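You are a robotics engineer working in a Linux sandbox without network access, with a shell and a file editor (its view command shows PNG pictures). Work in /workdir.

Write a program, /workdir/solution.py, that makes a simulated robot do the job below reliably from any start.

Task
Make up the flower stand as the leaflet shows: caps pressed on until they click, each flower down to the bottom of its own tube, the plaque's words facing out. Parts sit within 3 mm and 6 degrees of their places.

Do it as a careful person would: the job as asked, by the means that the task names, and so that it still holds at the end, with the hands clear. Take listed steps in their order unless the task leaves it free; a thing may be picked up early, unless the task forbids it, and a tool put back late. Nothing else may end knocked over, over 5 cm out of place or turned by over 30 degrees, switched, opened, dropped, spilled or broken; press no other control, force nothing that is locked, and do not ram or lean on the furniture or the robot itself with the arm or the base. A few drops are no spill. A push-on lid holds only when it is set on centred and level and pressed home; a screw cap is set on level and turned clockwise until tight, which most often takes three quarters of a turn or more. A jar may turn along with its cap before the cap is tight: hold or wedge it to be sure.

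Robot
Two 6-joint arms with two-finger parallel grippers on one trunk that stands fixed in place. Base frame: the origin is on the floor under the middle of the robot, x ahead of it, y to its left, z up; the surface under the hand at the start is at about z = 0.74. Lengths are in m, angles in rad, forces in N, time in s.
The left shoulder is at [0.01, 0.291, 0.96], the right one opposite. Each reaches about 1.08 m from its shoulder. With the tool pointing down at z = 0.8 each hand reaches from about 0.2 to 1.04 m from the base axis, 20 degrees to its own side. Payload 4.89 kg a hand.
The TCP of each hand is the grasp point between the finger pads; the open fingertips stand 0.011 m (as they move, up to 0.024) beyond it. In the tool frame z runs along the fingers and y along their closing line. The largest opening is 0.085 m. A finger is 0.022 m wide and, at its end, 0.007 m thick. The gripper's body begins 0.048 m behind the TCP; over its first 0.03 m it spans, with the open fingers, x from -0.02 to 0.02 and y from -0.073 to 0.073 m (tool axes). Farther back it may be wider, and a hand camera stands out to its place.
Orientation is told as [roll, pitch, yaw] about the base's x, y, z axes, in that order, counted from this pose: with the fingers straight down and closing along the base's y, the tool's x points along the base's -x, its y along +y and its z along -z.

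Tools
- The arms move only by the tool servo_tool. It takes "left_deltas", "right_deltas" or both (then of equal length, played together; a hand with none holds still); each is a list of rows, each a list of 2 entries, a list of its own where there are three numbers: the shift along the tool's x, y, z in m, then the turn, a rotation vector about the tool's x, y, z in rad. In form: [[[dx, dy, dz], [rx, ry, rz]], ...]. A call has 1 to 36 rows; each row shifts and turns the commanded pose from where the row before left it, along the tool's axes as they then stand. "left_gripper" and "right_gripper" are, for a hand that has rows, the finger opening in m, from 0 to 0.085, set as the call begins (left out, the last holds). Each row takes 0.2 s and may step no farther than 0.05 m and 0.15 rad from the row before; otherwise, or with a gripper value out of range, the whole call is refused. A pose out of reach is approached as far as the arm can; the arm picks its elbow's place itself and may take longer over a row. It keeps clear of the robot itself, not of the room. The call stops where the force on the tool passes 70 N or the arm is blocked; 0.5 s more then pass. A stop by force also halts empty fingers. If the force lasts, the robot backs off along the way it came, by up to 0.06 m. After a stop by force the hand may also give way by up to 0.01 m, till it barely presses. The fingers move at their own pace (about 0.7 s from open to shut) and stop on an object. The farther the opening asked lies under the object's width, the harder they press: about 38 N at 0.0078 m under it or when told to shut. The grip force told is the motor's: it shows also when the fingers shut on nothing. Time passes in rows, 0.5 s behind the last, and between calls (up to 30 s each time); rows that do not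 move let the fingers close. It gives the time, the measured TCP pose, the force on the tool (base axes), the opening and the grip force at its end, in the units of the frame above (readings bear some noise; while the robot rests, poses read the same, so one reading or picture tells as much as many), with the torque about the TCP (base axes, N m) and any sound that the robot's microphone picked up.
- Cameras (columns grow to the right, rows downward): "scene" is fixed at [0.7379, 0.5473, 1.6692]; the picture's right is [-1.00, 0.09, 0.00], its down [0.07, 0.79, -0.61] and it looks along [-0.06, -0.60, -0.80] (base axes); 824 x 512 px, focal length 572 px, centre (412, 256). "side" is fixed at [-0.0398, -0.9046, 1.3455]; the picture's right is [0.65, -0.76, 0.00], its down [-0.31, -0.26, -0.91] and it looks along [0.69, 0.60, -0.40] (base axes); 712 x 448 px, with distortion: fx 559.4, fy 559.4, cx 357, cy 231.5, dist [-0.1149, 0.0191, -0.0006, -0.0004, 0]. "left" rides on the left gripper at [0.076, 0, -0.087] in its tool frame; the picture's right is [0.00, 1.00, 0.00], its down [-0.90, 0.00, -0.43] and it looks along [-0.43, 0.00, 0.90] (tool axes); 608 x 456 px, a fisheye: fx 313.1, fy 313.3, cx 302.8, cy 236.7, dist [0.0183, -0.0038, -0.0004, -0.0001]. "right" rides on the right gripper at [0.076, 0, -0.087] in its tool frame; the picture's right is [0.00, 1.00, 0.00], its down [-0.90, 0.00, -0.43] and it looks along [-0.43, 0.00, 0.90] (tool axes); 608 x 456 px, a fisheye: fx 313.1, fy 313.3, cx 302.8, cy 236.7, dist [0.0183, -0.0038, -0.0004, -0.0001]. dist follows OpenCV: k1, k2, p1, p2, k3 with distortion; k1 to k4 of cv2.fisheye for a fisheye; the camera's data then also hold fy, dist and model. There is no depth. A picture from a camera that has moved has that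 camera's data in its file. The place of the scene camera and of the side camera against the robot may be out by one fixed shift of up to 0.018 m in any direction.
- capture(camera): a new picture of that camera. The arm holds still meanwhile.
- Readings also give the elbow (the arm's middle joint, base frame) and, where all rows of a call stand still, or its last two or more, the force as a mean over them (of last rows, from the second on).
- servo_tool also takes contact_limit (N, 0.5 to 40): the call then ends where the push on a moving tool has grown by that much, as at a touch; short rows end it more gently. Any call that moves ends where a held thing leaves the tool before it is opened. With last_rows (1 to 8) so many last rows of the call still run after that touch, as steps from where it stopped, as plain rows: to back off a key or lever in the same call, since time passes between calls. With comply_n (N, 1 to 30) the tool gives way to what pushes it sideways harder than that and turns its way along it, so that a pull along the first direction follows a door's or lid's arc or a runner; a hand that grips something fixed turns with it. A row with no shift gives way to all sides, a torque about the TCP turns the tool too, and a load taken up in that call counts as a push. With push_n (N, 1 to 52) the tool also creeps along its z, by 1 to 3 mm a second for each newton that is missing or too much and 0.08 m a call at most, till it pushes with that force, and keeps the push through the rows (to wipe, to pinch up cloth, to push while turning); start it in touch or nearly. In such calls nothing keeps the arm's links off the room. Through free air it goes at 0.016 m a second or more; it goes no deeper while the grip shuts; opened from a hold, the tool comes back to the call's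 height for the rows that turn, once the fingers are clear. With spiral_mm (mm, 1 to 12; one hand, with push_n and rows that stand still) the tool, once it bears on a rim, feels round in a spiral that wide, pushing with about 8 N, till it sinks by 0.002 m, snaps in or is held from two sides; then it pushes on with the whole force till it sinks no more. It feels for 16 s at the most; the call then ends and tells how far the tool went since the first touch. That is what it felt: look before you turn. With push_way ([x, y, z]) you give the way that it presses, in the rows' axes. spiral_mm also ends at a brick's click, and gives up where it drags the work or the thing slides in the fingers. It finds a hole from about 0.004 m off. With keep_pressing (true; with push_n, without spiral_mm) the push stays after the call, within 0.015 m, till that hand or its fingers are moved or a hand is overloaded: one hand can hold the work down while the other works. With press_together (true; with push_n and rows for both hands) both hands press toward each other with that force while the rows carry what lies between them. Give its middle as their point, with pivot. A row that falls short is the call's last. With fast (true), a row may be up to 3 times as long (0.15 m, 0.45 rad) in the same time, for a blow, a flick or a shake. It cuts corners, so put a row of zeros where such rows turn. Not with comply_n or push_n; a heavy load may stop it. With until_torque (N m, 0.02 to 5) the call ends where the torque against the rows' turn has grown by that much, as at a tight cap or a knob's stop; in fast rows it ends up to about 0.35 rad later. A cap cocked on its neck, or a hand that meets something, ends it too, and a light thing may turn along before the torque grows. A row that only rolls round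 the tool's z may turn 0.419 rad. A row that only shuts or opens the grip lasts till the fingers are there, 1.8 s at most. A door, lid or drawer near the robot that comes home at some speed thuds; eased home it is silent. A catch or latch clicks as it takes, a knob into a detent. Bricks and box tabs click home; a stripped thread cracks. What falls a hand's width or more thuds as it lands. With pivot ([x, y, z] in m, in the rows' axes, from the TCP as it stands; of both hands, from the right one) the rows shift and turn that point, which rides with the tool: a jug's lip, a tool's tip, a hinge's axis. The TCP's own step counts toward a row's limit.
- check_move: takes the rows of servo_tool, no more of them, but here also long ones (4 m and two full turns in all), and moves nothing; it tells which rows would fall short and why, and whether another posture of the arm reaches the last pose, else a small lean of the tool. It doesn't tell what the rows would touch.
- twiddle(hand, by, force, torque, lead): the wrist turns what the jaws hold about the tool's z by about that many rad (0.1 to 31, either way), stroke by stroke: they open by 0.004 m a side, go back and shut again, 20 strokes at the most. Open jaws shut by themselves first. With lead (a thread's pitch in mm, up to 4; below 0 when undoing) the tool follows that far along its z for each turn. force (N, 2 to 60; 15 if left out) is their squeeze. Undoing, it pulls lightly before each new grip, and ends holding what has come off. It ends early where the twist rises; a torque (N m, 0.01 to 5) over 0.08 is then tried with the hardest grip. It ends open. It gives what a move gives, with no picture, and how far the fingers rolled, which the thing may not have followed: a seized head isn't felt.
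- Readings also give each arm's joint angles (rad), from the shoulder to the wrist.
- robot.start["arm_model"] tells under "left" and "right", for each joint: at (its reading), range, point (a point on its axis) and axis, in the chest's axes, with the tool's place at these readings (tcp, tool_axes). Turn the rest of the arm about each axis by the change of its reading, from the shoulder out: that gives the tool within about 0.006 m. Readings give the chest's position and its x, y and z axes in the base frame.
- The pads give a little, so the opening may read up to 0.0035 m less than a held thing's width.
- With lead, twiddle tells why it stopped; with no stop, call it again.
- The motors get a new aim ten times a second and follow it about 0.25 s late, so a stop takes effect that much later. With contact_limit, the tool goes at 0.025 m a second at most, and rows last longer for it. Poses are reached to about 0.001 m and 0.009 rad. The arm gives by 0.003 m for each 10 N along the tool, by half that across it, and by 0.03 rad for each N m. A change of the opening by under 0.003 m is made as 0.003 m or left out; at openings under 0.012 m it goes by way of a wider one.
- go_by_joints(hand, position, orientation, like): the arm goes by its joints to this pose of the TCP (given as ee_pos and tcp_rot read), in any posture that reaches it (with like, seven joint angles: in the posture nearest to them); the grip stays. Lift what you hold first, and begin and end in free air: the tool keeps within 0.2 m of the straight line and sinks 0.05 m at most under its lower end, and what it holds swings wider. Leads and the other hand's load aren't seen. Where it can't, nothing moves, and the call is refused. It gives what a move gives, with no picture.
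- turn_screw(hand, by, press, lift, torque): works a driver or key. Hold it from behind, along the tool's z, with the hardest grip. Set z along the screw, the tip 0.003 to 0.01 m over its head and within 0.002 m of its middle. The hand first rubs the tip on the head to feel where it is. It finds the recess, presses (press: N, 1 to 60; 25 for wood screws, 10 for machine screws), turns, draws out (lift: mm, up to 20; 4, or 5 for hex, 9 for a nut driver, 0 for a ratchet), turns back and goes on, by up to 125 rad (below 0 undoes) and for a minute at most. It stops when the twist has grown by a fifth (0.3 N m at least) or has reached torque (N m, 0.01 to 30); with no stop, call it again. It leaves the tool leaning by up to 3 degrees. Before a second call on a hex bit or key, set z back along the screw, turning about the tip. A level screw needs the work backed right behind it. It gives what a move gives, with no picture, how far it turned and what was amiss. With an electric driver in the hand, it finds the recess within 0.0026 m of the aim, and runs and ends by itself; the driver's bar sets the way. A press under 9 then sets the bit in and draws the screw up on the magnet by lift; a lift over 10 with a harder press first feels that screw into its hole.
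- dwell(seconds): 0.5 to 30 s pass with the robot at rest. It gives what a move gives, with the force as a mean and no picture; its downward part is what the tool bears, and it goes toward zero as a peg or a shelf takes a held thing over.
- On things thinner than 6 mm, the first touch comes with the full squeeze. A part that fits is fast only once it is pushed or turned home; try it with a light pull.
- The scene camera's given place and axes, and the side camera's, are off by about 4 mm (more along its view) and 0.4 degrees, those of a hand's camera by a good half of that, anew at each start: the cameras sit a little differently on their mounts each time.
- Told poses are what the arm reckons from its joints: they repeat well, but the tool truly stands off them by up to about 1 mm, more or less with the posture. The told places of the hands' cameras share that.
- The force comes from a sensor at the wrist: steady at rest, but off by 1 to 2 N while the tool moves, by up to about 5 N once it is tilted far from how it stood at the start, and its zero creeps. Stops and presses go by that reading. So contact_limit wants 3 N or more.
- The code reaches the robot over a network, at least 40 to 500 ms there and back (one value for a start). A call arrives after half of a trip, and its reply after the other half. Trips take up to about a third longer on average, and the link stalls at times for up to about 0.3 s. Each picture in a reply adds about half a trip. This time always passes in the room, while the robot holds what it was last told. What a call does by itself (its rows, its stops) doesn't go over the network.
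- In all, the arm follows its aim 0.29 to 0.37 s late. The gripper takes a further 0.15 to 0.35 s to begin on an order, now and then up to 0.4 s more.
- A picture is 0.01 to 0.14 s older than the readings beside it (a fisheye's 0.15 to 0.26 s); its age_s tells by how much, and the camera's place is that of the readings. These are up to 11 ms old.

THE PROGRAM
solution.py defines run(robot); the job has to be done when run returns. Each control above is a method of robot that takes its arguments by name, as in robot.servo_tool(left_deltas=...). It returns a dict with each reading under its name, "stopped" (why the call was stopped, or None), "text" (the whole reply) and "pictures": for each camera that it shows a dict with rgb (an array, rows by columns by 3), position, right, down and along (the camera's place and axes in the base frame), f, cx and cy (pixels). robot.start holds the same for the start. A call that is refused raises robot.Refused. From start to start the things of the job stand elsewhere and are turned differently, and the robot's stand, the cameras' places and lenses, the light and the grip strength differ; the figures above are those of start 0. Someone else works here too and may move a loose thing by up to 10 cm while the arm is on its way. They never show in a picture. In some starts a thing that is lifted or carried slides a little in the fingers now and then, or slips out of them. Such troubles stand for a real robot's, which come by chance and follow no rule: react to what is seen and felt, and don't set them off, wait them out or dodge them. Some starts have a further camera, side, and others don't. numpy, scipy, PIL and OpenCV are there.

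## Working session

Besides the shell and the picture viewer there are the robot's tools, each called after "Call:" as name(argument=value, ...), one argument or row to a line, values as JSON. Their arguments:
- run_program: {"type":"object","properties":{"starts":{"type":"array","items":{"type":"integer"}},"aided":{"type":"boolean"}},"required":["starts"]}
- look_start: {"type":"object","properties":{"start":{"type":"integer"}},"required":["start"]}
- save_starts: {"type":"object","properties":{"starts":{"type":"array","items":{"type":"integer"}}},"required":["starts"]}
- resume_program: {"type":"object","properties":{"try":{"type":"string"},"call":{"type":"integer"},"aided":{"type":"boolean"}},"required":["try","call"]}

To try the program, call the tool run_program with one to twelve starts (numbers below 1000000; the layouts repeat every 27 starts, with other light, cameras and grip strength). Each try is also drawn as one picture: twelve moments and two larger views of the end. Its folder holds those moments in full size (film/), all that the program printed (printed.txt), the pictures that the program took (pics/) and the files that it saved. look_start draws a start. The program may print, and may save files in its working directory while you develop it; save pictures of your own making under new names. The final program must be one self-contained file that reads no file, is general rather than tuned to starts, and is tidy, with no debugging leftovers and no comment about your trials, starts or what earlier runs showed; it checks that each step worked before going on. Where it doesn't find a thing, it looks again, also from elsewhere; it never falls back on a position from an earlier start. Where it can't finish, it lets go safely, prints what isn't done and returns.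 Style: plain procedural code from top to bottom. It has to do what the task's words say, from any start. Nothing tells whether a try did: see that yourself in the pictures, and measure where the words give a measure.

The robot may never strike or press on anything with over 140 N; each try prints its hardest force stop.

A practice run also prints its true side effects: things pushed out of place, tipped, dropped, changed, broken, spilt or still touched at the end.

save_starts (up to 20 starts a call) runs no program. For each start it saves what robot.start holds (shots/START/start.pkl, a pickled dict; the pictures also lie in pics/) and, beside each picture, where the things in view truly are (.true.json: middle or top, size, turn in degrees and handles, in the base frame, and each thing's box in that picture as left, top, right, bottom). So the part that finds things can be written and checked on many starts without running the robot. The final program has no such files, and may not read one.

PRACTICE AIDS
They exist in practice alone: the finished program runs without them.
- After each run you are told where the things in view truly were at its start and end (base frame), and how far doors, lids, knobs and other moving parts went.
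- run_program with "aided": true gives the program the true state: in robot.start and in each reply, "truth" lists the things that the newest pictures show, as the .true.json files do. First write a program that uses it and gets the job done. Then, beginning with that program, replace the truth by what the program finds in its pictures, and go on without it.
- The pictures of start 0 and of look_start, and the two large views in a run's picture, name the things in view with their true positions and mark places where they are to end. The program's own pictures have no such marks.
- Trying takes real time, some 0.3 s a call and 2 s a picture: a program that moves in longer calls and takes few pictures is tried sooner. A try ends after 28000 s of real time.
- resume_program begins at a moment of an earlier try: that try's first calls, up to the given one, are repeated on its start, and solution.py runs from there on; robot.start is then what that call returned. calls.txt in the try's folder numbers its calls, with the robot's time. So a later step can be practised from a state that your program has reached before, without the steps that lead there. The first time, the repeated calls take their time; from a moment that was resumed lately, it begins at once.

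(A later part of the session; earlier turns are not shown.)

```bash
cd /workdir && cat src/f_stock.py src/g_plan.py
```

```text
# ------------------------------------------------------------------ taking stock

def sweep_table():
    """Pictures of the whole table from both hands."""
    for hand in HANDS:
        if S['things']:
            park(hand)
        open_wide(hand)
    spots = [(0.44, 0.47, 0.0), (0.65, 0.49, 0.0), (0.84, 0.48, 0.1), (0.81, 0.17, 0.1), (0.63, 0.16, 0.0), (0.44, 0.16, 0.0)]
    views = []
    for x, y, lean in spots:
        goals = {hand: tool_pose((x, y * SIDE[hand], 1.07), 0.0, lean) for hand in HANDS}
        play({hand: sweep(hand, S['aim'][hand], T) + [T] for hand, T in goals.items()})
        views += [look(hand) for hand in HANDS]
    return views


def words_seen(T, views):
    """How much the views speak for the words on the plaque's front at this pose: red lines on cream, not bare wood."""
    x, z = np.meshgrid(np.arange(-0.026, 0.026, 0.001), np.arange(-0.008, 0.02, 0.0005))
    face, total = apply(T, np.stack([x, np.full_like(x, -0.0015), z], -1)), 0.0
    for view in views:
        facing = unit(T[:3, 3] - camera_pose(view)[:3, 3]) @ T[:3, 1]
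        if facing > 0.15 and shows(view, 'usable', face).all():
            red, green, blue = np.log(light_at(view, project(view, face)).mean(1) + 0.01).T
            total += facing * (np.ptp(red + blue - 2 * green) + 0.5 - np.median(red - blue))
    return total


def facing_front(T, views):
    """The plaque's pose, turned so that its front is the face with the words."""
    return max((T, T @ turn(z=np.pi)), key=lambda P: words_seen(P, views))


def locate_base(views, known):
    """The base's pose, or None. It is sought at its place among the known things and anywhere; a bare base both ways round."""
    guesses = [thing['T'] for thing in known if thing['kind'] == 'base']
    fitted = [dict(thing, T=inv(guesses[0]) @ thing['T']) for thing in known if thing['slot'] is not None]
    T = search('base', *resting_poses('base')[0], np.random.default_rng(0))[1]
    near = [] if T is None else nearest_views(views, T[:3, 3], 6)
    if near:
        T = fit('base', T, near, freedom('base', 0.005, 0.1), (10, 6, 4), ())[0]
        ways = [P for P in (T, T @ turn(z=np.pi)) if not fitted or P[:3, 0] @ guesses[0][:3, 0] > 0]
        guesses += [P @ shift(x, y) for P in ways for x in (0, -0.01, 0.01, -0.02, 0.02) for y in (0, -0.008)]
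    best = (0.45, None)
    for T in guesses:
        near = nearest_views(views, T[:3, 3], 6)
        if near and (best[0] < 0.8 or not known):
            solids = solids_of([dict(thing, T=T @ thing['T']) for thing in fitted])
            T, support = fit('base', T, near, freedom('base', 0.004, 0.03), (), (8, 5, 3, 2), solids)
            best = max(best, (support, T), key=lambda item: item[0])
    print('  base found', round(best[0], 2))
    return best[1]


def list_leaflet(T, views):
    """Lists the leaflet, which stands on its level foot near the pose T, and what is behind it."""
    (rest, height), = resting_poses('leaflet')
    for _ in range(3):
        T = fit('leaflet', T, views, freedom('leaflet', 0.004, 0.01), (), (8, 4, 2))[0]
        foot = apply(T, (0, 0, -0.157))
        T = at_height(frame(foot, UP, np.cross(UP, T[:3, 0])) @ rest @ shift(z=0.157), TABLE + height)
    account_for('leaflet', T)
    account_for('backdrop', frame(foot, UP, EX))


def list_fixtures(views):
    """Lists the leaflet, the base, and the parts that are fitted to the base."""
    known = S['things']
    S['things'] = screens()
    tally(views)
    leaflet = S['things'][0]['T'] if S['things'] else find('leaflet', views)
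    S['things'] = []
    if leaflet is not None:
        list_leaflet(leaflet, views)
    base = locate_base(views, known)
    if base is None:
        S['things'] = known or S['things']
        gather_obstacles()
        raise Trouble('the base was not found')
    old = next((thing['T'] for thing in known if thing['kind'] == 'base'), base)
    account_for('base', base)
    for thing in known:
        if thing['slot'] is not None:
            account_for(thing['kind'], base @ inv(old) @ thing['T'], thing['slot'])


def missing(kind):
    """How many parts of a kind are not on the list."""
    return sum(entry[0] == kind for entry in SLOTS) - sum(thing['kind'] == kind for thing in S['things'])


def take_stock(views):
    """Lists all that the views show."""
    list_fixtures(views)
    S['views'] = views
    for kind in PARTS:
        for _ in range(missing(kind)):
            T = find('holder', views) if kind == 'plaque' else None
            if T is not None:
                account_for('block', T)
            else:
                T = find(kind, views)
            if T is None:
                break
            account_for(kind, facing_front(T, views) if kind == 'plaque' else T)
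    print('  missing', [kind for kind in PARTS if missing(kind)])
    gather_obstacles()


def views_of_base(hand):
    """Pictures of the base from nearby, with the wrist turned three ways."""
    views = []
    park(OTHER[hand])
    for yaw in (-1.6, 0.0, 1.6):
        poses = [tool_pose(base_pose()[:3, 3] + (-back, 0.02 * SIDE[hand], up), yaw)
                 for up in (0.16, 0.2, 0.26) for back in (0.0, 0.04, 0.08)]
        T = next((T for T in poses if ease(hand, T) > 0.2 and room_gap(hand, T) > 0.018), None)
        if T is not None:
            travel(hand, T)
            views.append(look(hand))
    return views


def views_from_elsewhere(views):
    """Pictures of the places that the sweep shows badly: the far side of the table, behind the leaflet and round the base."""
    targets = [np.array([0.95, y, TABLE]) for y in (-0.55, -0.3, 0.3, 0.55)] + [apply(base_pose(), (0, y, -0.024)) for y in (-0.07, 0.07)]
    targets += [apply(thing['T'], (x, 0.1, 0)) for thing in loose('backdrop') for x in (-0.2, 0.2)]
    solids, more = solids_of(S['things']), []
    for target in sorted(targets * 2, key=lambda spot: (spot[1] > 0, abs(spot[1]))):
        sights = np.array([unit(camera_pose(view)[:3, 3] - target) for view in nearest_views(views + more, target, 8)] + [UP])

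        def rate(eye):
            sight = eye - target
            return 3 * norm(sight) + 2 * (sights @ unit(sight)).max() + 9 * hidden(eye, target[None] + 0.02 * UP, solids)[0]

        hand = 'left' if target[1] > 0 else 'right'
        park(OTHER[hand])
        path = viewpoint(hand, target, rate, (0.26, 0.33))
        if path:
            move(hand, path)
            more.append(look(hand))
    return more


def survey():
    """Looks the table over and lists what is on it. The first time, it also finds how the cameras sit."""
    views = sweep_table()
    if not S['calibrated']:
        list_fixtures(views)
        calibrate(views, base_pose())
        take_stock(views)
        views += views_of_base('left') + views_of_base('right')
        calibrate(views, base_pose())
        S['calibrated'] = True
    take_stock(views)
    if any(missing(kind) for kind in PARTS):
        take_stock(views + views_from_elsewhere(views))


def shift_stand(base):
    """Takes the base, and all that is fitted to it, to be at a new pose."""
    change = base @ inv(base_pose())
    for thing in S['things']:
        if thing['kind'] == 'base' or thing['slot'] is not None:
            thing['T'] = change @ thing['T']


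def find_base_again(hand):
    """Looks for the base round its last place with one hand, while the other holds a part."""
    views = []
    for dx, dy in ((-0.08, -0.1), (0.04, -0.1), (0.04, 0.1), (-0.08, 0.1)):
        T = raised(hand, tool_pose(base_pose()[:3, 3] + (dx, dy, 0)), 1.06)
        path = route(hand, T) if arms_gap(hand, T) > 0 else None
        if path:
            move(hand, path)
            views.append(look(hand))
    known = {key: S[key] for key in ('things', 'empty', 'seen')}
    S['things'] = screens()
    tally(views)
    base = locate_base(views, known['things'])
    S.update(known)
    if base is None:
        raise Trouble('the base was not found')
    shift_stand(base)
    gather_obstacles()


# ------------------------------------------------------------------ choosing a hold

def pinch(kind, width):
    """The opening at which the fingers come to rest on a part; a cap gives."""
    return 0.018 if kind == 'cap' else width


def pinches(kind):
    """Where a part may be pinched: the closing direction, the width, the place, how far the fingertips pass it,
    the tool's angles to the part's axis in degrees, and a cost."""
    if kind in FLOWERS:
        stem, neck, _, width = FLOWERS[kind]
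        ways = [(EY, 0.005, z * UP, 0.008, range(45, 160, 15), 0.2 + 3 * (stem - z)) for z in (0.02, 0.05, 0.08, 0.11)]
        for lean in range(50, 80, 5):
            slope, half = math.tan(math.radians(90 - lean)), 0.012 / math.sin(math.radians(lean))
            highest = min(neck - half - slope * width / 2 - 0.003, stem - half - 0.003)
            ways += [(EY, 0.005, (highest - back) * UP, 0.008, [lean], 0.0) for back in (0.0, 0.012, 0.026)]
        return ways
    return {'post': [(EX, 0.018, 0.014 * UP, 0.012, range(-90, 91, 15), 0.0), (EY, 0.048, 0.012 * UP, 0.012, range(-90, 91, 15), 0.15)],
            'plaque': [(EY, 0.003, 0.015 * UP, 0.011, range(-30, 31, 10), 0.0)],
            'rail': [(EY, 0.048, x * EX, 0.0045, range(-30, 31, 10), 8 * x) for x in (0.0, 0.031, 0.062)],
            'tube': [(EY, 0.025, 0.044 * UP, 0.011, range(-60, 61, 15), 0.0), (EY, 0.025, 0.02 * UP, 0.008, range(45, 140, 15), 0.2),
                     (EY, 0.025, -0.02 * UP, 0.008, range(45, 140, 15), 0.2)],
            'cap': [(EY, 0.031, 0 * UP, 0.0055, range(-180, 180, 15), 0.0)]}[kind]


def holds(kind):
    """Ways to hold a part: the tool's pose in the part's frame, the width between the fingers, and a cost."""
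    out = []
    for (closing, width, place, depth, leans, cost), side in itertools.product(pinches(kind), (1, -1)):
        palm = hand_boxes(width)[4:]
        for lean in np.radians(leans):
            G = frame(place, -turn(*closing * lean)[:3, 2], side * closing) @ shift(z=depth - fingertip(pinch(kind, width)))
            if box_distance(apply(inv(G), SHAPES[kind]['skin']), palm).min() > 0.0015:
                out.append((G, width, cost))
    return out


def between_pads(thing, T, width):
    """Whether the pads, short of their rims, would close on the thing with the tool at T."""
    tip = fingertip(pinch(thing['kind'], width))
    space = np.array([[(-0.009, -width / 2 - 0.001, tip - 0.03), (0.009, width / 2 + 0.001, tip - 0.003)]])
    return box_distance(apply(inv(T) @ thing['T'], SHAPES[thing['kind']]['skin']), space).min() < 0


def ranked(hand, poses, steepest):
    """The poses that the arm reaches, each with a cost, the cheapest first."""
    out = []
    for T in poses[-poses[:, 2, 2] > math.cos(steepest)]:
        comfort = ease(hand, T)
        if comfort > 0.05:
            out.append((angle(T[:3, 2], -UP) ** 2 + 0.5 * (1 - comfort) ** 2 + 0.02 * abs(arm_solution(hand, T)[0][5]), T))
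    return sorted(out, key=lambda item: item[0])


def clearest(hand, choices, openings, rise, aslant=False):
    """The best of the ranked poses once the room round the open fingers counts: cost, pose, opening and the way out.

    The way out is upward or, where aslant allows it, back along the fingers.
    """
    best = (np.inf, None, None, None)
    for cost, T in choices:
        if cost >= best[0]:
            break
        for width in np.minimum(openings, WIDE) if arm_gap(hand, T) > 0.002 else ():
            boxes = hand_boxes(width)
            gap = min(solid_gap(T, boxes), lowest(T, boxes[-3:]) - TABLE - 0.005)
            for way in (UP, -T[:3, 2])[:1 + aslant] if gap > 0.0015 else ():
                total = cost + 0.6 * max(0.0, 1 - gap / 0.012) ** 2 + 10 * (min(openings[0], WIDE) - width) + 0.3 * (way is not UP)
                out = [shift(*share * rise * way) @ T for share in (0.25, 0.5, 1.0)]
                if (total < best[0] and ease(hand, out[-1]) > 0 and all(solid_gap(P, boxes) > 0.0015 for P in out)
                        and arms_gap(hand, out[-1], rest_pose(OTHER[hand])) > 0.02):
                    best = (total, T, width, way)
    return best


def free_places(kind):
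    """Poses in which a part may be laid down where the table is clear and in easy reach."""
    spots = np.array([(x, y, TABLE + 0.01) for x in np.arange(0.38, 0.8, 0.03) for y in np.arange(-0.5, 0.5, 0.03)])
    room = S['obstacles'].query(spots)[0]
    merit = np.minimum(room, 0.15) - 0.1 * np.abs(spots[:, 0] - 0.55) - 0.05 * np.abs(spots[:, 1])
    middle, poses = SHAPES[kind]['skin'].mean(0) * (kind not in FLOWERS) + 0.1 * UP * (kind in FLOWERS), []
    for _ in range(4):
        spot = spots[np.argmax(merit)]
        merit[norm(spots - spot) < 0.16] = -1
        for (rest, height), yaw in itertools.product(laying_poses(kind), np.arange(8) * np.pi / 4):
            T = turn(z=yaw) @ rest
            T = placed(T, np.r_[spot[:2] - apply(T, middle)[:2], TABLE + height])
            if solid_gap(T, SHAPES[kind]['boxes']) > 0.015:
                poses.append(T)
    return np.array(poses).reshape(-1, 4, 4)


def laying_poses(kind):
    """The ways in which a part is laid down. A cap that is let go on its rim, well tilted, drops the right way up."""
    if kind in FLOWERS:
        _, neck, length, width = FLOWERS[kind]
        return [(turn(y=np.pi / 2 - width / (neck + length)), 0.003)]
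    if kind == 'cap':
        return [(np.eye(4), 0.007), (turn(y=0.7), 0.016)]
    return resting_poses(kind)[{'post': np.s_[:2], 'tube': np.s_[1:]}.get(kind, np.s_[:1])]


def shortfall(kind, G):
    """How far over its seat a part must be let go for the fingers to clear the cap; a flower slides down the rest."""
    return max(0.0, FLOWER_DEPTH + 0.003 - lowest(G, hand_boxes(0.005)[:2])) if kind in FLOWERS else 0.0


def blinding(hand, T):
    """A cost for leaving the other hand no view: this one reaches in from its side, or much as when it found none."""
    return 0.4 * max(0.0, SIDE[hand] * T[1, 2]) ** 2 + sum(other == hand and P[:3, 2] @ T[:3, 2] > 0.8 for other, P in S['blind'])


def puts_for(hand, kind, G, slot, places):
    """The ranked tool poses that bring a part, held by G, into its slot, or else to one of the places."""
    alike = np.array(SHAPES[kind]['alike'])
    if slot is None:
        return ranked(hand, (places[:, None] @ alike @ G).reshape(-1, 4, 4), 1.25 if kind == 'cap' else 1.0)
    short = shortfall(kind, G)
    puts = ranked(hand, shift(z=short) @ seat(slot) @ alike @ G, 0.6 if kind == 'cap' else 1.4)
    puts = [(cost + 25 * short + blinding(hand, T), T) for cost, T in puts if short < 0.036]
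    return sorted(puts, key=lambda item: item[0])


def best_put(hand, kind, puts, width, slot):
    if slot is None:
        puts = [(cost, T) for cost, T in puts if lowest(T, hand_boxes(pinch(kind, width))[:2]) > TABLE - 0.003]
    return clearest(hand, puts, [width + 0.012], 0.03 if slot is None else SLOTS[slot][2] + 0.02)[:2]


def repeats(hand, T):
    """How often a pick like this one has been repeated in the work on the present slot."""
    return max(0, sum(other == hand and norm((P - T)[:3, 3]) < 0.03 and P[:3, 1] @ T[:3, 1] > 0.9 for other, P in S['tried']) - 1)


def plan_move(thing, slot, hands=HANDS):
    """The best hand and hold for taking a thing into a slot, or with no slot to a free place; None if there is none."""
    kind, alike = thing['kind'], np.array(SHAPES[thing['kind']]['alike'])
    gather_obstacles()
    places = free_places(kind) if slot is None else None
    gather_obstacles(thing)
    options = []
    for G, width, cost in holds(kind):
        tips = hand_boxes(pinch(kind, width))[:2]
        poses = [shift(z=max(0.0, TABLE + 0.0015 - lowest(T, tips))) @ T for T in thing['T'] @ alike @ G if T[2, 2] < -0.25]
        poses = np.array([T for T in poses if between_pads(thing, T, width)]).reshape(-1, 4, 4)
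        for hand in hands:
            picks = sorted(((price + 0.3 * repeats(hand, T), T) for price, T in ranked(hand, poses, 1.3)), key=lambda item: item[0])
            puts = puts_for(hand, kind, G, slot, places) if picks else []
            if puts:
                options.append((cost + picks[0][0] + puts[0][0], cost, hand, width, picks, puts))
    best = None
    for bound, cost, hand, width, picks, puts in sorted(options, key=lambda option: option[0]):
        if best and bound >= best['cost']:
            break
        pick_cost, pick, wide, way = clearest(hand, picks, [width + 0.024, width + 0.014, width + 0.007], 0.05, kind in (*FLOWERS, 'cap'))
        cost += pick_cost + (best_put(hand, kind, puts, width, slot)[0] if pick is not None else 0.0)
        if cost < (best['cost'] if best else np.inf):
            best = dict(cost=cost, hand=hand, pick=pick, width=width, opening=wide, way=way)
    gather_obstacles()
    return best


def plan_by_head(thing):
    """A pinch on a flower's head from where the hand has most room; None if there is none."""
    _, neck, length, width = FLOWERS[thing['kind']]
    middle, stalk = apply(thing['T'], (neck + length) / 2 * UP), apply(thing['T'], np.linspace(0, neck, 30)[:, None] * UP)
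    hand, dice = 'left' if middle[1] > 0 else 'right', np.random.default_rng(0)
    boxes = hand_boxes(width + 0.008) - [0.08 * UP, 0 * UP]  # with the way in and out
    low, high = np.array([-1.9, 0.0, -4.0, -0.006, -0.007]), np.array([1.9, 1.3, 4.0, 0.01, 0.007])

    def pose(heading, lean, roll, depth, aside):
        return tool_pose(middle, heading, lean) @ turn(z=roll) @ shift(aside, 0, depth - fingertip(width))

    def merit(choice):
        T = pose(*choice)
        return min(0.008, room(T)) + 0.3 * (choice[3] - abs(choice[4])) - 0.006 * abs(T[:3, 1] @ thing['T'][:3, 2])

    def room(T):
        if ease(hand, T) < 0.1:
            return -1.0
        return min(solid_gap(T, boxes), arm_gap(hand, T), lowest(T, boxes) - TABLE - 0.003,
                   box_distance(apply(inv(T), stalk), boxes).min() - 0.004)

    gather_obstacles(thing)
    choices = dice.uniform(low, high, (3000, 5))
    for spread in np.geomspace(0.04, 0.005, 8):
        best = np.array(sorted(choices, key=merit, reverse=True)[:15])
        choices = np.vstack([best, np.clip(np.tile(best, (15, 1)) + dice.normal(0, spread, (225, 5)) * (high - low), low, high)])
    pick = pose(*best[0])
    gap = room(pick)
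    print('  head', round(gap * 1000, 1), np.degrees(best[0][:3]).round(), (best[0][3:] * 1000).round(1))
    gather_obstacles()
    return dict(cost=0.0, hand=hand, pick=pick, width=width, opening=width + 0.008, way=-pick[:3, 2]) if gap > -0.002 else None


def plan_put(hand, slot):
    """The tool pose that brings the held part into a slot, or with no slot to a free place; None if there is none."""
    kind, in_hand, width = (S['held'][hand][key] for key in ('kind', 'in_hand', 'width'))
    puts = puts_for(hand, kind, inv(in_hand), slot, free_places(kind) if slot is None else None)
    return best_put(hand, kind, puts, width, slot)[1]
```

```bash
cd /workdir && sed -n 1,345p src/h_handle.py
```

```text
# ------------------------------------------------------------------ picking up and putting down

def inspect(hand, thing, pick):
    """Looks at a thing from three places over the pick pose and fits its pose anew."""
    kind, views = thing['kind'], []
    for sideways in ((0.06, 0.04), (-0.06, -0.04), (0.0,)):
        poses = [raised(hand, shift(*way * distance + pick[:3, 1] * y) @ pick, 0.0)
                 for way in (UP, -pick[:3, 2], unit(UP - EX - pick[:3, 2])) for distance in (0.07, 0.1, 0.14) for y in sideways]
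        T = next((T for T in poses if ease(hand, T) > 0 and min(room_gap(hand, T), room_to_grip(T)) > 0.012), None)
        if T is not None:
            travel(hand, T)
            open_wide(hand)
            views.append(look(hand))
    if not views:
        raise Trouble('no room to look at the %s' % kind)
    others = solids_of([other for other in S['things'] if other is not thing])
    rough = () if kind in ('plaque', 'tube') else (10, 5)
    T, support = fit(kind, thing['T'], views, freedom(kind, 0.002, 0.03), rough, (4, 2.5, 1.5), others)
    print('  look', kind, round(support, 2), (np.array(apart(T, thing['T'])) * 1000).round(1))
    if support < 0.4 or apart(T, thing['T'])[0] > 0.02:
        raise Trouble('the %s is not where it was seen' % kind)
    thing['T'] = facing_front(T, S['views'] + views) if kind == 'plaque' else level_frame(kind, T)
    for view in views:
        carve(view, 0.18)


def grip_is_right(hand, kind, width):
    """Whether the fingers have come to rest on a part of this width."""
    over = opening(hand) - pinch(kind, width)
    if kind in FLOWERS:
        return -0.0025 < over < 0.002 and reading(hand, 'gripper_force') > 2
    return -0.004 < over < (0.016 if kind == 'cap' else 0.003) and opening(hand) > 0.001


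def still_held(hand):
    held = S['held'][hand]
    return bool(held) and grip_is_right(hand, held['kind'], held['width'])


def squared(kind, in_hand):
    """A part's pose in the tool's frame once the pads have turned and centred it between them."""
    closing = in_hand[1, :3]
    face = unit(closing * (1, 1, 0)) if SHAPES[kind]['barrel'] else np.round(closing)
    spot = apply(inv(in_hand), (0, 0, 0.015))
    spot = spot * UP if SHAPES[kind]['barrel'] else spot - face * (spot @ face)
    in_hand = shift(*apply(in_hand, spot) * (1, 0, 1)) @ swing(in_hand[:3, :3] @ face, EY) @ placed(in_hand, np.zeros(3)) @ shift(*-spot)
    return frame(in_hand[:3, 3], in_hand[:3, 2], EY) if SHAPES[kind]['barrel'] else in_hand


def close_on(hand, kind, width):
    """Closes the fingers on a part; tells whether they have it."""
    if kind not in FLOWERS:
        set_grip(hand, 0.0)
        return grip_is_right(hand, kind, width)
    if width > 0.02:  # on a flower's head, in steps until the fingers press lightly
        for stage in np.arange(width - 0.003, 0.022, -0.0035):
            set_grip(hand, stage)
            print('  stage', round(stage * 1000, 1), round(opening(hand) * 1000, 1), reading(hand, 'gripper_force'))
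            if reading(hand, 'gripper_force') > 1.4:
                return True
        return False
    for stage in STEM_GRIP[opening(hand) < STEM_GRIP[0] + 0.005:]:
        if reading(hand, 'gripper_force') > 3 and opening(hand) > 0.0065:
            return False
        set_grip(hand, stage)
    play({hand: [S['aim'][hand]] * 2})
    return grip_is_right(hand, kind, width)


def still_there(hand, thing):
    """Whether one more picture shows a thing at its listed place."""
    kind, view = thing['kind'], look(hand)
    others = solids_of([other for other in S['things'] if other is not thing])
    shown = len(find_edges(view, SHAPES[kind], thing['T'], 3, False, others))
    support = fit(kind, thing['T'], [view], freedom(kind, 0.001, 0.01), (), (6, 4, 2.5), others)[1]
    print('  there', shown, round(support, 2))
    return shown < 20 or support > (0.55 if kind == 'rail' else 0.3)


def reach_for(hand, thing, plan):
    """Brings the open fingers round a thing and closes them. Tells whether they have it; if not, they draw back."""
    kind, pick, way = thing['kind'], plan['pick'], plan['way']
    print('  plan', hand, round(plan['cost'], 2), pick[:3, 3].round(3), round(np.degrees(angle(pick[:3, 2], -UP))), round(plan['opening'], 3), way.round(1))
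    before = shift(*0.04 * way) @ pick
    if kind in FLOWERS:
        set_grip(hand, 0.0)  # from shut, the fingers go to small openings most exactly
    set_grip(hand, plan['opening'])
    travel(hand, before)
    settle(hand, before, np.zeros(3), 0.0008)
    if feel(hand, ((pick - measured(hand))[:3, 3] @ way) * way, 5, 0.005):
        play({hand: [shift(*0.001 * way) @ S['aim'][hand]]})
    if (measured(hand) - pick)[:3, 3] @ way < 0.004 and still_there(hand, thing):
        taken = close_on(hand, kind, plan['width'])
        print('  grip', round(opening(hand) * 1000, 1), reading(hand, 'gripper_force'))
        if taken:
            return True
        set_grip(hand, plan['opening'])
    straight(hand, before)
    return False


def lift(hand):
    """Lifts what was just taken: straight up, unless the leaflet or the arm's reach is in the way. Tells whether it came free."""
    path = steps(S['aim'][hand], shift(z=0.05) @ S['aim'][hand], 0.005)
    swept = np.vstack([apply(P, box_points(boxes, 0.01)) for T in path[2:] for P, boxes in robot_solids(hand, T)])
    if ease(hand, path[-1]) < -0.1 or any(box_distance(apply(inv(T), swept), boxes).min() < 0.002 for T, boxes in solids_of(loose('leaflet'))):
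        path = climb_out(hand, path[0])
        print('  climb', len(path))
    return not play({hand: path}, contact_limit=10)


def pick_up(thing, plan, slot):
    """Looks at a thing closely, takes it and lifts it. Gives the hand."""
    kind, hand = thing['kind'], plan['hand']
    park(OTHER[hand])
    for _ in range(3):
        S['tried'].append((hand, plan['pick']))
        inspect(hand, thing, plan['pick'])
        plan = plan_move(thing, slot, [hand]) or plan_move(thing, None, [hand])
        if not plan:
            raise Trouble('no way to take hold of the %s' % kind)
        if reach_for(hand, thing, plan):
            break
    else:
        raise Trouble('the %s is not in the fingers' % kind)
    in_hand = squared(kind, inv(measured(hand)) @ thing['T'])
    S['held'][hand] = dict(kind=kind, in_hand=in_hand, as_taken=in_hand, width=plan['width'])
    drop_from_list(thing)
    gather_obstacles()
    if not lift(hand):
        let_go(hand)
        raise Trouble('the %s does not come free' % kind)
    if not still_held(hand):
        raise Trouble('the %s has left the fingers' % kind)
    return hand


def holder():
    return next((hand for hand in HANDS if S['held'][hand]), None)


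def part_pose(hand):
    return measured(hand) @ S['held'][hand]['in_hand']


def let_go(hand):
    """Opens the fingers a little and draws the hand back."""
    width = S['held'][hand]['width']
    S['held'][hand] = None
    set_grip(hand, min(WIDE, width + 0.012))
    straight(hand, S['aim'][hand] @ shift(z=-0.045), 0.012)


def put_down(hand):
    """Lays the held part down on a free piece of the table."""
    kind = S['held'][hand]['kind']
    put = plan_put(hand, None)
    if put is None:
        raise Trouble('no place to put the %s down' % kind)
    print('  put down', put[:3, 3].round(3), round(np.degrees(angle(put[:3, 2], -UP))))
    travel(hand, shift(z=0.03) @ put)
    feel(hand, -0.03 * UP, 3)
    T = part_pose(hand)
    let_go(hand)
    if kind == 'cap':
        T = shift(*T[:2, 3], TABLE + 0.007)
    account_for(kind, T)
    gather_obstacles()


def distance_from(thing, T, boxes):
    return box_distance(apply(inv(T) @ thing['T'], SHAPES[thing['kind']]['skin']), boxes).min()


def make_room(T, boxes, reach, spare):
    """Sets aside the nearest loose part within reach of the posed boxes, but none of the kind spare. Tells whether it did."""
    things = [thing for kind in PARTS if kind not in ('tube', 'plaque', spare) for thing in loose(kind)]
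    for thing in sorted(things, key=lambda thing: distance_from(thing, T, boxes)):
        plan = plan_move(thing, None) if distance_from(thing, T, boxes) < reach else None
        if plan:
            print('  aside', thing['kind'])
            put_down(pick_up(thing, plan, None))
            return True
    return False


def low_way_out(hand):
    """The longest clear path of up to 10 cm that takes the hand back just over the table."""
    T, paths = S['aim'][hand], []
    least = min(room_gap(hand, T), 0.004) - 0.001
    for veer in (0.0, -0.25, 0.25, -0.5, 0.5):
        back = apply(turn(z=veer), unit(-T[:3, 2] * (1, 1, 0)))
        path = steps(T, shift(*0.1 * back + 0.01 * UP) @ T, 0.005)
        paths.append([T, *itertools.takewhile(lambda P: ease(hand, P) > 0 and room_gap(hand, P) >= least, path)])
    return max(paths, key=len)


def draw_out(thing):
    """Drags a flower whose stem is out of reach some way into the open by its head, and looks anew. Tells whether it could try."""
    plan = plan_by_head(thing)
    if plan:
        park(OTHER[plan['hand']])
        inspect(plan['hand'], thing, plan['pick'])
        plan = plan_by_head(thing)
    if not plan:
        return False
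    hand = plan['hand']
    try:
        if reach_for(hand, thing, plan):
            drop_from_list(thing)
            gather_obstacles()
            play({hand: low_way_out(hand)}, contact_limit=8)
    except Trouble as trouble:
        print('TROUBLE', trouble)
    print('  drawn', (measured(hand) - plan['pick'])[:3, 3].round(3), reading(hand, 'gripper_force'))
    set_grip(hand, plan['opening'])
    feel(hand, 0.06 * plan['way'], 8, 0.005)
    survey()
    return True


def set_out():
    """Lays down anew, in the open, the parts that would be hard to get at once the stand is in the way."""
    for kind, slot in {entry[0]: slot for slot, entry in enumerate(SLOTS)}.items():
        for thing in loose(kind) if kind in ('rail', 'cap', *FLOWERS) else ():
            listed = S['things']
            S['things'] = listed + [dict(kind=SLOTS[k][0], T=seat(k), slot=k) for k in range(slot)]
            later = plan_move(thing, None)
            S['things'] = listed
            now = None if later and later['cost'] < 0.5 else plan_move(thing, None)
            if now and (not later or later['cost'] > now['cost'] + 0.4):
                print('  early', kind, round(now['cost'], 2), later and round(later['cost'], 2))
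                put_down(pick_up(thing, now, None))


def best_plan(kind, slot):
    """The loose part of a kind that is best taken next, with its plan; one that lies on the stand comes first."""
    plans = [(thing, plan) for thing in loose(kind) if (plan := plan_move(thing, slot))]
    return min(plans, key=lambda item: item[1]['cost'] - 9 * (distance_from(item[0], base_pose(), ENVELOPE) < 0.004), default=None)


def fetch(slot):
    """Takes a part for the slot in a hold that lets it go in. What is in the way, or lies badly, is laid down anew first."""
    kind, relaid = SLOTS[slot][0], False
    for _ in range(7):
        if not loose(kind):
            raise Trouble('no loose %s was found' % kind)
        if make_room(base_pose(), ENVELOPE, 0.004, kind):
            continue
        goal, choice = slot, best_plan(kind, slot)
        if not choice:
            if relaid and make_room(base_pose(), ENVELOPE, 0.07, kind):
                continue
            goal, choice = None, best_plan(kind, None)
        if not choice:
            if any(make_room(thing['T'], SHAPES[kind]['boxes'], 0.06, kind) for thing in loose(kind)):
                continue
            if kind in FLOWERS and draw_out(loose(kind)[0]):
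                continue
            raise Trouble('no way to take hold of the %s' % kind)
        doubtful = kind == 'cap' and choice[0]['T'][2, 3] > TABLE + 0.011
        hand = pick_up(*choice, goal)
        if not doubtful and plan_put(hand, slot) is not None:
            return hand
        put_down(hand)
        relaid = True
    raise Trouble('no hold was found that lets the %s go in' % kind)


# ------------------------------------------------------------------ measuring a part over its place

def mate_of(slot):
    """The fitted part that the part for this slot goes into, unless that is the base."""
    kind, place = SLOTS[slot][:2]
    wanted = {'tube': 'rail', 'cap': 'tube', **dict.fromkeys(FLOWERS, 'cap')}.get(kind)
    return next((in_slot(k) for k, entry in enumerate(SLOTS) if entry[0] == wanted and entry[1][0] in (place[0], 0)), None)


def leading_end(kind):
    """The middle of the end that goes in first, in the frame of the part as it is to stand."""
    return SHAPES[kind]['boxes'][:, 0, 2].min() * UP


def nearest_alike(kind, goal, T):
    """Of the poses that look like goal, the one nearest to T."""
    if SHAPES[kind]['barrel']:
        return placed(swing(T[:3, 2], goal[:3, 2]) @ T, goal[:3, 3])
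    return min((goal @ F for F in SHAPES[kind]['alike']), key=lambda G: apart(G, T)[1])


def standing(leave_out=None):
    return solids_of([thing for thing in S['things'] if thing['kind'] != 'base' and thing is not leave_out])


def views_on_base(part):
    """A picture from each hand, with its pose set right by what it shows of the base; none if the base has gone.

    The stand is taken to be where the hand that holds a part sees it.
    """
    views = [look(hand) for hand in HANDS]
    seen = {view['hand']: fit('base', base_pose(), [view], [0.0015] * 3 + [0.002, 0.002, 0.01], (), (6, 3, 2, 1.5), standing() + part)
            for view in views}
    print('  base', [(round(s, 2), ((T - base_pose())[:3, 3] * 1000).round(1).tolist()) for T, s in seen.values()])
    judge = holder() if holder() and seen[holder()][1] > 0.6 else max(HANDS, key=lambda hand: seen[hand][1])
    best, support = seen[judge]
    if support < 0.5:
        return []
    if judge == holder() or apart(best, base_pose())[0] > 0.003 or apart(best, base_pose())[1] > 0.01:
        shift_stand(frame(np.r_[best[:2, 3], base_pose()[2, 3]], UP, best[:3, 1]))
    return [dict(view, tool=base_pose() @ inv(T) @ view['tool']) if support > 0.4 else view
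            for view, (T, support) in zip(views, seen.values())]


def watch(hand, target, level, solids, ahead=()):
    """Brings a hand's camera to where it sees a place past the solids, looking as nearly along level as it can.

    Tells whether there is such a view.
    """
    level = unit(level * (1, 1, 0))
    spots = target + 0.012 * np.array([UP, 2 * UP, UP + np.cross(level, UP), UP - np.cross(level, UP), 0.3 * UP])

    def rate(eye):
        sight = eye - target
        return (3 * norm(sight) + 1.5 * (1 - abs(unit(sight) @ level)) ** 2
                + hidden(eye, spots + 0.028 * unit(sight), solids).mean())

    path = viewpoint(hand, target, rate, (0.18, 0.22, 0.27, 0.33), ahead)
    if path is None:
        print('  no watcher')
        return False
    move(hand, path)
    if room_to_grip(path[-1]) > 0.012 and arms_gap(hand, path[-1]) > 0.04:
        open_wide(hand)
    return True


def bloom_offset(kind, T, views):
    """How much higher than in the pose T the pictures show a flower's head; None if they do not show it."""
    head = SHAPES[kind]['boxes'][2]
    points = box_points(head[None], 0.004, False)
    points = apply(T, points[norm((points - head.mean(0)) / (head[1] - head[0])) < 0.52])
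    views = [view for view in views if shows(view, 'usable', points).mean() > 0.8]
    heights = np.arange(-0.03, 0.12, 0.002)
```

```bash
cd /workdir && sed -n 345,700p src/h_handle.py; cat dev/debug.py; cat dev/build.sh
```

```text
    heights = np.arange(-0.03, 0.12, 0.002)
    shares = sum(shows(view, kind, points + heights[:, None, None] * UP).mean(1) for view in views)
    if not views or shares.max() < 0.3 * len(views):
        return None
    print('  bloom', len(views), round(shares.max() / len(views), 2), round(1000 * heights[shares > 0.9 * shares.max()].mean(), 1))
    return heights[shares > 0.9 * shares.max()].mean()


def fit_in_hand(hand, views):
    """Fits the held part's pose to the views. The pads leave it free only to slide and to pivot between them."""
    held, tool = S['held'][hand], measured(hand)
    kind, closing = held['kind'], np.abs(held['in_hand'][1, :3]) > 0.7
    sigma = np.r_[np.where(closing, 0.001, 0.003), np.where(closing, 0.05, 0.008)]
    sigma[5] = 1e-6 if SHAPES[kind]['barrel'] else sigma[5]
    rough = () if kind in ('plaque', 'tube') else (14, 7)

    def fitted(in_hand):
        return fit(kind, tool @ in_hand, views, sigma, rough, (5, 3, 2, 1.5), standing())

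    guess = tool @ held['in_hand']
    T, support = fitted(held['as_taken'])
    if kind == 'rail':
        spans, enough = (np.arange(-0.104, 0.11, 0.008), (0,), (0, -0.1, 0.1)), 0.72
    else:
        spans, enough = ((0, -0.006, 0.006), (0, 0.006, 0.012), (0, -0.1, 0.1, -0.2, 0.2)), 0.62
    slides = [shift(z=z + 0.015) @ turn(y=pivot) @ shift(x, 0, -0.015) for x, z, pivot in itertools.product(*spans)]
    for others, lead in (([np.eye(4)], 0.03), (slides, 0.08)):
        other, more = max((fitted(D @ held['in_hand']) for D in others), key=lambda item: item[1])
        if more > support + lead:
            T, support = other, more
        if support > enough:
            break
    print('  measure', round(support, 2), (inv(guess) @ T)[:3, 3].round(4) * 1000, rotvec(inv(guess) @ T).round(4) * 1000)
    if support < 0.3:
        raise Trouble('the %s does not show in the fingers' % kind)
    held['in_hand'] = inv(tool) @ T


def measure(hand, slot):
    """Looks with both cameras at the held part over its place. Updates how it sits in the hand; gives its goal."""
    kind, mate = SLOTS[slot][0], mate_of(slot)
    if not still_held(hand):
        raise Trouble('the %s has left the fingers' % kind)
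    part = [(part_pose(hand), SHAPES[kind]['boxes'])]
    views = views_on_base(part)
    if not views:
        raise Trouble('the base is not where it was')
    goal = seat(slot)
    if mate:
        guess = nearest_alike(mate['kind'], seat(mate['slot']), mate['T'])
        mate['T'], s = fit(mate['kind'], guess, views, freedom(mate['kind'], 0.001, 0.01), (), (4, 2.5, 1.5), standing(mate) + part)
        mouth = apply(mate['T'], (0, 0, SHAPES[mate['kind']]['boxes'][0, 1, 2]))
        if kind == 'tube':
            mouth = apply(nearest_alike('rail', mate['T'], base_pose()), (SLOTS[slot][1][0], 0, 0))
        print('  mate', round(s, 2), ((mouth - goal[:3, 3]) * 1000).round(1).tolist()[:2])
        goal = placed(goal, np.r_[mouth[:2], goal[2, 3]])
    if kind != 'cap' or opening(hand) > 0.028:  # a squashed cap has not its own outline
        fit_in_hand(hand, views)
    return nearest_alike(kind, goal, part_pose(hand))


# ------------------------------------------------------------------ fitting a part into its place

def corner_first(hand, goal, across):
    """Starts the plaque into its slot: a corner dips in and slides to the slot's side and end; the rest follows."""
    in_hand = S['held'][hand]['in_hand']
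    side = -np.sign(goal[:3, 1] @ (S['aim'][OTHER[hand]] - goal)[:3, 3])
    corner = np.array([-0.035, 0.0015 * side, -0.026])

    def pose(x, y, z, tip, lean):
        place = corner + np.array([x, side * y, z]) / 1000 + (0, across, HOLE_DEPTH)
        return goal @ shift(*place) @ turn(x=-side * lean) @ turn(y=-tip) @ shift(*-corner) @ inv(in_hand)

    settle(hand, pose(4, -1.4, 4, 0.09, 0.2), apply(in_hand, corner), 0.0004)
    feel(hand, -0.007 * UP, 3, 0.003)
    z = np.clip(1000 * (apply(inv(goal) @ part_pose(hand), corner)[2] - corner[2] - HOLE_DEPTH) + 0.4, -1, 0)
    play({hand: [pose(4, y, z - 2, 0.09, 0.2) for y in (-1.4, -0.4, 0.6, 1.6, 2.6, 2.6)]
          + [pose(4, 2.6, z - 2 - 2.5 * share, 0.09, 0.2 - 0.2 * share) for share in np.r_[1:7, 6] / 6]
          + [pose(x, 0, z - 4.5, 0.09, 0) for x in (4, 2, 0, -1.8, -1.8)]
          + [pose(-1.8, 0, z - 4.5, tip, 0) for tip in (0.07, 0.05, 0.03, 0.015, 0, 0)] + [pose(0, 0, z - 5, 0, 0)]})


def lower(hand, goal, floor):
    """Lowers the held part until it bears or is at the height floor over its goal; tells whether it is in."""
    kind = S['held'][hand]['kind']
    well_in = 0.015 if kind in FLOWERS else 0.005 if kind == 'cap' else 0.008
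    for step in range(3):
        touched = feel(hand, (goal[2, 3] + floor - part_pose(hand)[2, 3]) * UP, 7 if kind == 'plaque' or step else 4, 0.003)
        left = part_pose(hand)[2, 3] - goal[2, 3]
        print('  lower', touched, round(left * 1000, 1), reading(hand, 'force'), round(opening(hand) * 1000, 1))
        if not touched or S['clicked'] or left < (well_in if step or kind in ('cap', *FLOWERS) else 0.003):
            return True
        if kind in ('post', 'rail', 'tube') and well_in < left < 0.03 and step < 2:
            play({hand: [S['aim'][hand]]}, push_n=6, spiral_mm=2, push_way=(-S['aim'][hand][2, :3]).tolist())
            print('  spiral', (S['reading']['stopped'] or '')[30:70])
        elif step or kind in FLOWERS:
            break
    return False


def hover(hand, T):
    """Takes the held part to a pose just over its place, minding a touch."""
    lifted = at_height(T, max(T[2, 3], S['aim'][hand][2, 3]))
    straight(hand, lifted, 0.01)
    if feel(hand, (T - lifted)[:3, 3], 5, 0.005):
        play({hand: [shift(z=0.004) @ S['aim'][hand]] * 2})


def bring(hand, slot):
    """Brings the held part over its place, and the other hand's camera to where it sees both."""
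    kind, _, depth = SLOTS[slot]
    short, mouth = shortfall(kind, inv(S['held'][hand]['in_hand'])), seat(slot)[:3, 3] + leading_end(kind) + depth * UP
    for _ in range(3):
        put = plan_put(hand, slot)
        if put is None:
            raise Trouble('the %s cannot go in as it is held' % kind)
        print('  put', round(np.degrees(angle(put[:3, 2], -UP))), round(short * 1000))
        travel(hand, shift(z=depth + 0.022 - short) @ put)
        if watch(OTHER[hand], mouth, put[:3, 1], robot_solids(hand, S['aim'][hand])[:1] + standing(),
                 [put, shift(z=depth / 2) @ put, put @ shift(z=-0.045)]):
            return
        S['blind'].append((hand, put))


def insert(hand, slot):
    """Brings the held part over its place and lowers it in."""
    held = S['held'][hand]
    kind, _, depth = SLOTS[slot]
    bring(hand, slot)
    goal = measure(hand, slot)
    hover(hand, shift(z=depth + 0.005) @ goal @ inv(held['in_hand']))
    ring = [(0.0008 * math.cos(a), 0.0008 * math.sin(a)) for a in np.arange(5) * 0.8 * np.pi]
    for k, (dx, dy) in enumerate([(0, 0), (0, 0)] + ring):
        goal = measure(hand, slot)
        above = shift(dx, dy, depth + 0.004) @ goal @ inv(held['in_hand'])
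        S['begun'] = True
        if kind == 'plaque':
            corner_first(hand, goal, (0, -0.0012, 0.0012)[k % 3])
        else:
            spots = goal[:3, 3] + leading_end(kind) + {'tube': [0 * UP, 0.06 * UP], 'rail': np.outer(MORTISES, goal[:3, 0])}.get(kind, 0 * UP)
            settle(hand, above, apply(held['in_hand'] @ inv(goal), spots), 0.0006 if kind in ('rail', *FLOWERS) else 0.0003)
        if lower(hand, goal, shortfall(kind, inv(held['in_hand'])) if kind in FLOWERS else -0.003):
            if kind not in ('post', 'plaque') or abs(part_pose(hand)[2, 3] - goal[2, 3]) < 0.002:
                return
            if measure(hand, slot)[2, 3] > part_pose(hand)[2, 3] - 0.008:  # else it has only slid in the fingers
                return
        play({hand: [shift(z=0.002) @ S['aim'][hand]] * 2})
        if feel(hand, max(0.001, above[2, 3] + 0.001 - S['aim'][hand][2, 3]) * UP, 6, 0.005):
            return  # it sticks in its hole, so it is pressed home rather than pulled out
    raise Trouble('the %s does not go in' % kind)


def press_on(kind, T):
    """Presses on top of a part with shut fingertips; on a cap harder each time, until it clicks."""
    forces = (25, 40, 52) if kind == 'cap' else (3,) if kind in FLOWERS else (12,)
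    for x in (-0.121, 0.121) if kind == 'rail' else (0.0,):
        spot = apply(T, (x, 0, 0)) + (SHAPES[kind]['boxes'][:, 1, 2].max() + fingertip(0.0) + 0.015) * UP
        poses = np.array([placed(turn(z=k * np.pi / 2) @ base_pose() @ DOWNWARD, spot) for k in ((0, 2) if kind == 'rail' else range(4))])
        ways = {hand: clearest(hand, ranked(hand, poses, 0.1), [0.0], 0.03) for hand in HANDS}
        hand = min(HANDS, key=lambda hand: ways[hand][0] + 3 * norm(S['aim'][hand][:3, 3] - spot))
        above = ways[hand][1]
        if above is None:
            return
        travel(hand, above)
        set_grip(hand, 0.0)
        settle(hand, above, np.zeros(3), 0.0008)
        for force in forces:
            if force > 40:
                play({hand: [S['aim'][hand]] * 10}, push_n=force)
                S['aim'][hand] = at_height(above, measured(hand)[2, 3])
            elif not feel(hand, (above[2, 3] - 0.045 - S['aim'][hand][2, 3]) * UP, force, 0.003):
                break
            print('  press', force, S['clicked'], round(1000 * (measured(hand)[2, 3] - above[2, 3]), 1))
            if S['clicked']:
                break
        straight(hand, above)


def find_at_seat(thing, slot):
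    """Looks with both cameras for a part in its slot or a little over it. Gives its pose, or None."""
    kind, views = thing['kind'], views_on_base([])
    if not views:
        return None
    if kind in FLOWERS:
        offset = bloom_offset(kind, seat(slot), views)
        return None if offset is None else shift(z=offset * (offset > 0.008)) @ seat(slot)
    fits = [fit(kind, shift(z=z) @ seat(slot), views, freedom(kind, 0.002, 0.03), (), (4, 2, 1.5), standing(thing)) for z in (0, 0.006, 0.012)]
    T, support = max(fits, key=lambda item: item[1] + 0.1 * (item is fits[0]))
    print('  seated', [round(s, 2) for _, s in fits], ((T - seat(slot))[:3, 3] * 1000).round(1), round(np.degrees(angle(T[:3, 2], UP)), 1))
    if support < (0.45 if kind == 'tube' else 0.58):
        return None
    return facing_front(T, views) if kind == 'plaque' else T


def lying_at(slot):
    """The loose parts of the slot's kind that are listed upright in it, or just over it."""
    kind, goal = SLOTS[slot][0], seat(slot)
    return [thing for thing in loose(kind) if norm((thing['T'] - goal)[:2, 3]) < 0.01 and abs(thing['T'][2, 2]) > 0.9
            and abs(thing['T'][2, 3] - goal[2, 3]) < 0.02]


def seated(slot, in_view):
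    """Whether a part sits in its slot. One that stands proud, or a cap that has not clicked, is pressed home first."""
    kind = SLOTS[slot][0]
    thing = in_slot(slot) or next(iter(lying_at(slot)), None) or account_for(kind, seat(slot))
    fast = S['clicked'] or kind != 'cap'
    for k in range(4):
        gather_obstacles()
        top = apply(thing['T'], SHAPES[kind]['boxes'][-1].mean(0))
        for hand in HANDS if k or not in_view else ():
            watch(hand, top, (turn(z=0.8 * SIDE[hand] + 0.4 * k) @ base_pose())[:3, 1], standing(thing))
        T = find_at_seat(thing, slot)
        if T is not None:
            thing['T'] = T
            distance, tilt = apart(T, nearest_alike(kind, seat(slot), T))
            gather_obstacles()
            if distance < 0.0028 and T[2, 3] < seat(slot)[2, 3] + 0.0022 and tilt < 0.09 and fast:
                thing['slot'] = slot
                break
            press_on(kind, T)
            fast = True
    S['begun'] = False
    return thing['slot'] == slot


def fill(slot):
    """Fits a part into a slot, fetching it unless a hand holds it already."""
    kind = SLOTS[slot][0]
    S['clicked'] = False
    if not holder() and lying_at(slot) and seated(slot, False):
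        return
    hand = holder() or fetch(slot)
    insert(hand, slot)
    if kind == 'cap' and not S['clicked']:
        feel(hand, -0.016 * UP, 25, 0.002)
        print('  press', S['clicked'], reading(hand, 'force'))
    if kind in FLOWERS and (bloom_offset(kind, part_pose(hand), [look(OTHER[hand])]) or 0.0) > 0.015:
        raise Trouble('the %s has slid in the fingers' % kind)
    let_go(hand)
    if not seated(slot, True):
        raise Trouble('the %s does not sit in its place' % kind)


# ------------------------------------------------------------------ the job

def back_off(hand):
    """Lifts a hand clear of whatever it was at. A part that sticks, or a cap that has clicked, is left where it is."""
    held = S['held'][hand]
    if held and still_held(hand) and not S['clicked']:
        if room_gap(hand, S['aim'][hand]) > 0.01:
            return
        play({hand: [shift(z=0.002) @ measured(hand)] * 2})
        if not feel(hand, (0.11 if held['kind'] in ('tube', *FLOWERS) else 0.04) * UP, 8, 0.005):
            return
    if held:
        S['held'][hand] = None
        set_grip(hand, min(WIDE, max(held['width'], opening(hand)) + 0.012))
    if S['things'] and (held or room_gap(hand, S['aim'][hand]) < 0.01):
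        play({hand: [measured(hand) @ shift(z=-0.003)] * 2})
        feel(hand, -0.04 * S['aim'][hand][:3, 2], 10, 0.005)


def recover(slot, attempt):
    """Gets ready for another attempt: with the part kept in hand if that is likely to help, else from a new look at the table."""
    for hand in HANDS:
        back_off(hand)
    kind, hand = SLOTS[slot][0], holder()
    if hand and attempt % 3 and S['held'][hand]['kind'] == kind and (not S['begun'] or kind in ('tube', 'plaque')):
        park(hand)
        find_base_again(OTHER[hand])
    elif hand:
        S['begun'] = False
        put_down(hand)
        survey()
    elif not (S['begun'] and seated(slot, False)):
        survey()


def work_on(slot):
    """Tries until the slot is filled; tells whether it is."""
    S['tried'], S['blind'] = [], []
    for attempt in range(7):
        try:
            if attempt or not loose('base'):
                recover(slot, attempt)
            if slot in (0, 2) and attempt < 4 and not holder():
                set_out()
            if not in_slot(slot):
                fill(slot)
            if SLOTS[slot][0] == 'tube' and SLOTS[slot + 1][0] == 'cap':
                seated(mate_of(slot)['slot'], False)  # the tubes may have drawn the rail up
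            S['clicked'] = False
            return True
        except Trouble as trouble:
            print('TROUBLE', trouble)
    return False


def clear_hands():
    """Lays down what is still held and takes both hands to their resting places."""
    for hand in sorted(HANDS, key=lambda hand: not S['held'][hand]):
        try:
            if S['held'][hand]:
                back_off(hand)
            if S['held'][hand]:
                put_down(hand)
        except Trouble:
            drop_gently(hand)
        try:
            park(hand)
        except Trouble as trouble:
            print('Not done: parking, as', trouble)


def drop_gently(hand):
    """Lowers what a hand holds until it bears on something, and lets go there."""
    try:
        feel(hand, (TABLE - measured(hand)[2, 3]) * UP, 3, 0.005)
        if S['held'][hand]:
            let_go(hand)
    except Trouble as trouble:
        print('Not done: letting go, as', trouble)


def prepare(robot):
    S.update(robot=robot, reading=robot.start, things=[], calibrated=False, begun=False, clicked=False, held=dict.fromkeys(HANDS),
             tints={hand: [] for hand in HANDS}, offsets={hand: [] for hand in HANDS}, mount={hand: np.eye(4) for hand in HANDS})
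    S['aim'] = {hand: measured(hand) for hand in HANDS}


def run(robot):
    prepare(robot)
    for slot, (kind, _, _) in enumerate(SLOTS):
        if not work_on(slot):
            if kind not in FLOWERS:
                break
            clear_hands()
    if S['things']:
        clear_hands()
    left = [kind for slot, (kind, _, _) in enumerate(SLOTS) if not in_slot(slot)]
    print('Not done: ' + ', '.join(left) if left else 'The flower stand is made up.')


# ---- development only
import pickle, traceback, copy, builtins, glob as _glob, time as _time
_LOG = dict(views=[], fits=[], lines=[], snaps={}, calls=0)
_make_view, _fit, _run, _print, _fill, _prepare = make_view, fit, run, builtins.print, fill, prepare
_RESUME = None
def print(*a):
    _LOG['lines'].append(' '.join(str(x) for x in a).replace('np.float64', ''))
def make_view(hand, picture, tool, solids):
    v = _make_view(hand, picture, tool, solids); v['id'] = len(_LOG['views'])
    _LOG['views'].append(dict(hand=hand, cam={k: x for k, x in picture.items() if k != 'rgb'}, tool=tool, solids=solids, tints=copy.deepcopy(S['tints'][hand][:12]), line=len(_LOG['lines'])))
    return v
def fit(kind, guess, views, sigma, rough=(), fine=(3, 2, 1.5), solids=()):
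    T, s = _fit(kind, guess, views, sigma, rough, fine, solids)
    _LOG['fits'].append(dict(kind=kind, guess=guess, T=T, support=s, views=[(v['id'], v['tool']) for v in views], sigma=sigma, rough=rough, fine=fine, solids=solids, mount=dict(S['mount']), line=len(_LOG['lines'])))
    return T, s
def _snap():
    d = {k: v for k, v in S.items() if k not in ('robot', 'obstacles', 'votes', 'empty', 'seen', 'reading', 'views', 'dbg')}
    d = copy.deepcopy(d); d['reading'] = {k: v for k, v in S['reading'].items() if k != 'pictures'}
    d['empty'] = np.packbits(S['empty']); d['seen'] = np.packbits(S['seen'] > 1)
    return d
def fill(slot, *a):
    n = _LOG['calls']; _LOG['snaps'][n] = _snap()
    print('FILL', slot, SLOTS[slot][0], 'call', n, 't', round(S['reading']['time']))
    return _fill(slot, *a)
class _Counted:
    def __init__(s, robot): s.r = robot; s.start = robot.start; s.Refused = robot.Refused
    def __getattr__(s, name):
        def call(**k):
            _LOG['calls'] += 1
            r = getattr(s.r, name)(**k)
            if name == 'servo_tool':
                _LOG.setdefault('moves', []).append(dict(call=_LOG['calls'], line=len(_LOG['lines']), rows={h: len(k.get(h + '_deltas', [])) for h in HANDS}, opts={a: b for a, b in k.items() if 'deltas' not in a}, aim=dict(S['aim']), r={a: b for a, b in r.items() if a != 'pictures'}))
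            return r
        return call
def prepare(robot):
    if not _RESUME:
        return _prepare(robot)
    d = pickle.load(open(_glob.glob('/workdir/runs/' + _RESUME[0] + '*/log.pkl')[0], 'rb'))['snaps'][_RESUME[1]]
    S.update(d); n = np.prod(CELLS); _LOG['calls'] = _RESUME[1]
    S.update(robot=robot, views=[], empty=np.unpackbits(d['empty'])[:n].reshape(CELLS) > 0, seen=np.unpackbits(d['seen'])[:n].reshape(CELLS) * 2, votes={c: np.zeros(CELLS, np.uint8) for c in VOTED})
    gather_obstacles()
def run(robot):
    try:
        _run(_Counted(robot))
    except Exception:
        print('CRASH', traceback.format_exc()[-900:])
    _LOG['state'] = _snap() if 'empty' in S else None
    pickle.dump(_LOG, open('log.pkl', 'wb'))
    open('log.txt', 'w').write('\n'.join('%d %s' % x for x in enumerate(_LOG['lines'])) + '\n')
    _print('placed', sum(t['slot'] is not None for t in S['things']), 'cpu', round(_time.process_time()), 'MB', __import__('resource').getrusage(0).ru_maxrss // 1024, '|', ' | '.join(l[:200] for l in _LOG['lines'] if l.startswith(('TROUBLE', 'CRASH', 'Not ', 'no click')))[:700])
# sh dev/build.sh [final | RUN CALL]
cd /workdir; cat src/*.py > solution.py
[ "$1" = final ] || cat dev/debug.py >> solution.py
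[ -n "$2" ] && echo "_RESUME = ('$1', $2)" >> solution.py
python -m pyflakes solution.py 2>/dev/null; python -c "import solution" ; rm -rf __pycache__
```

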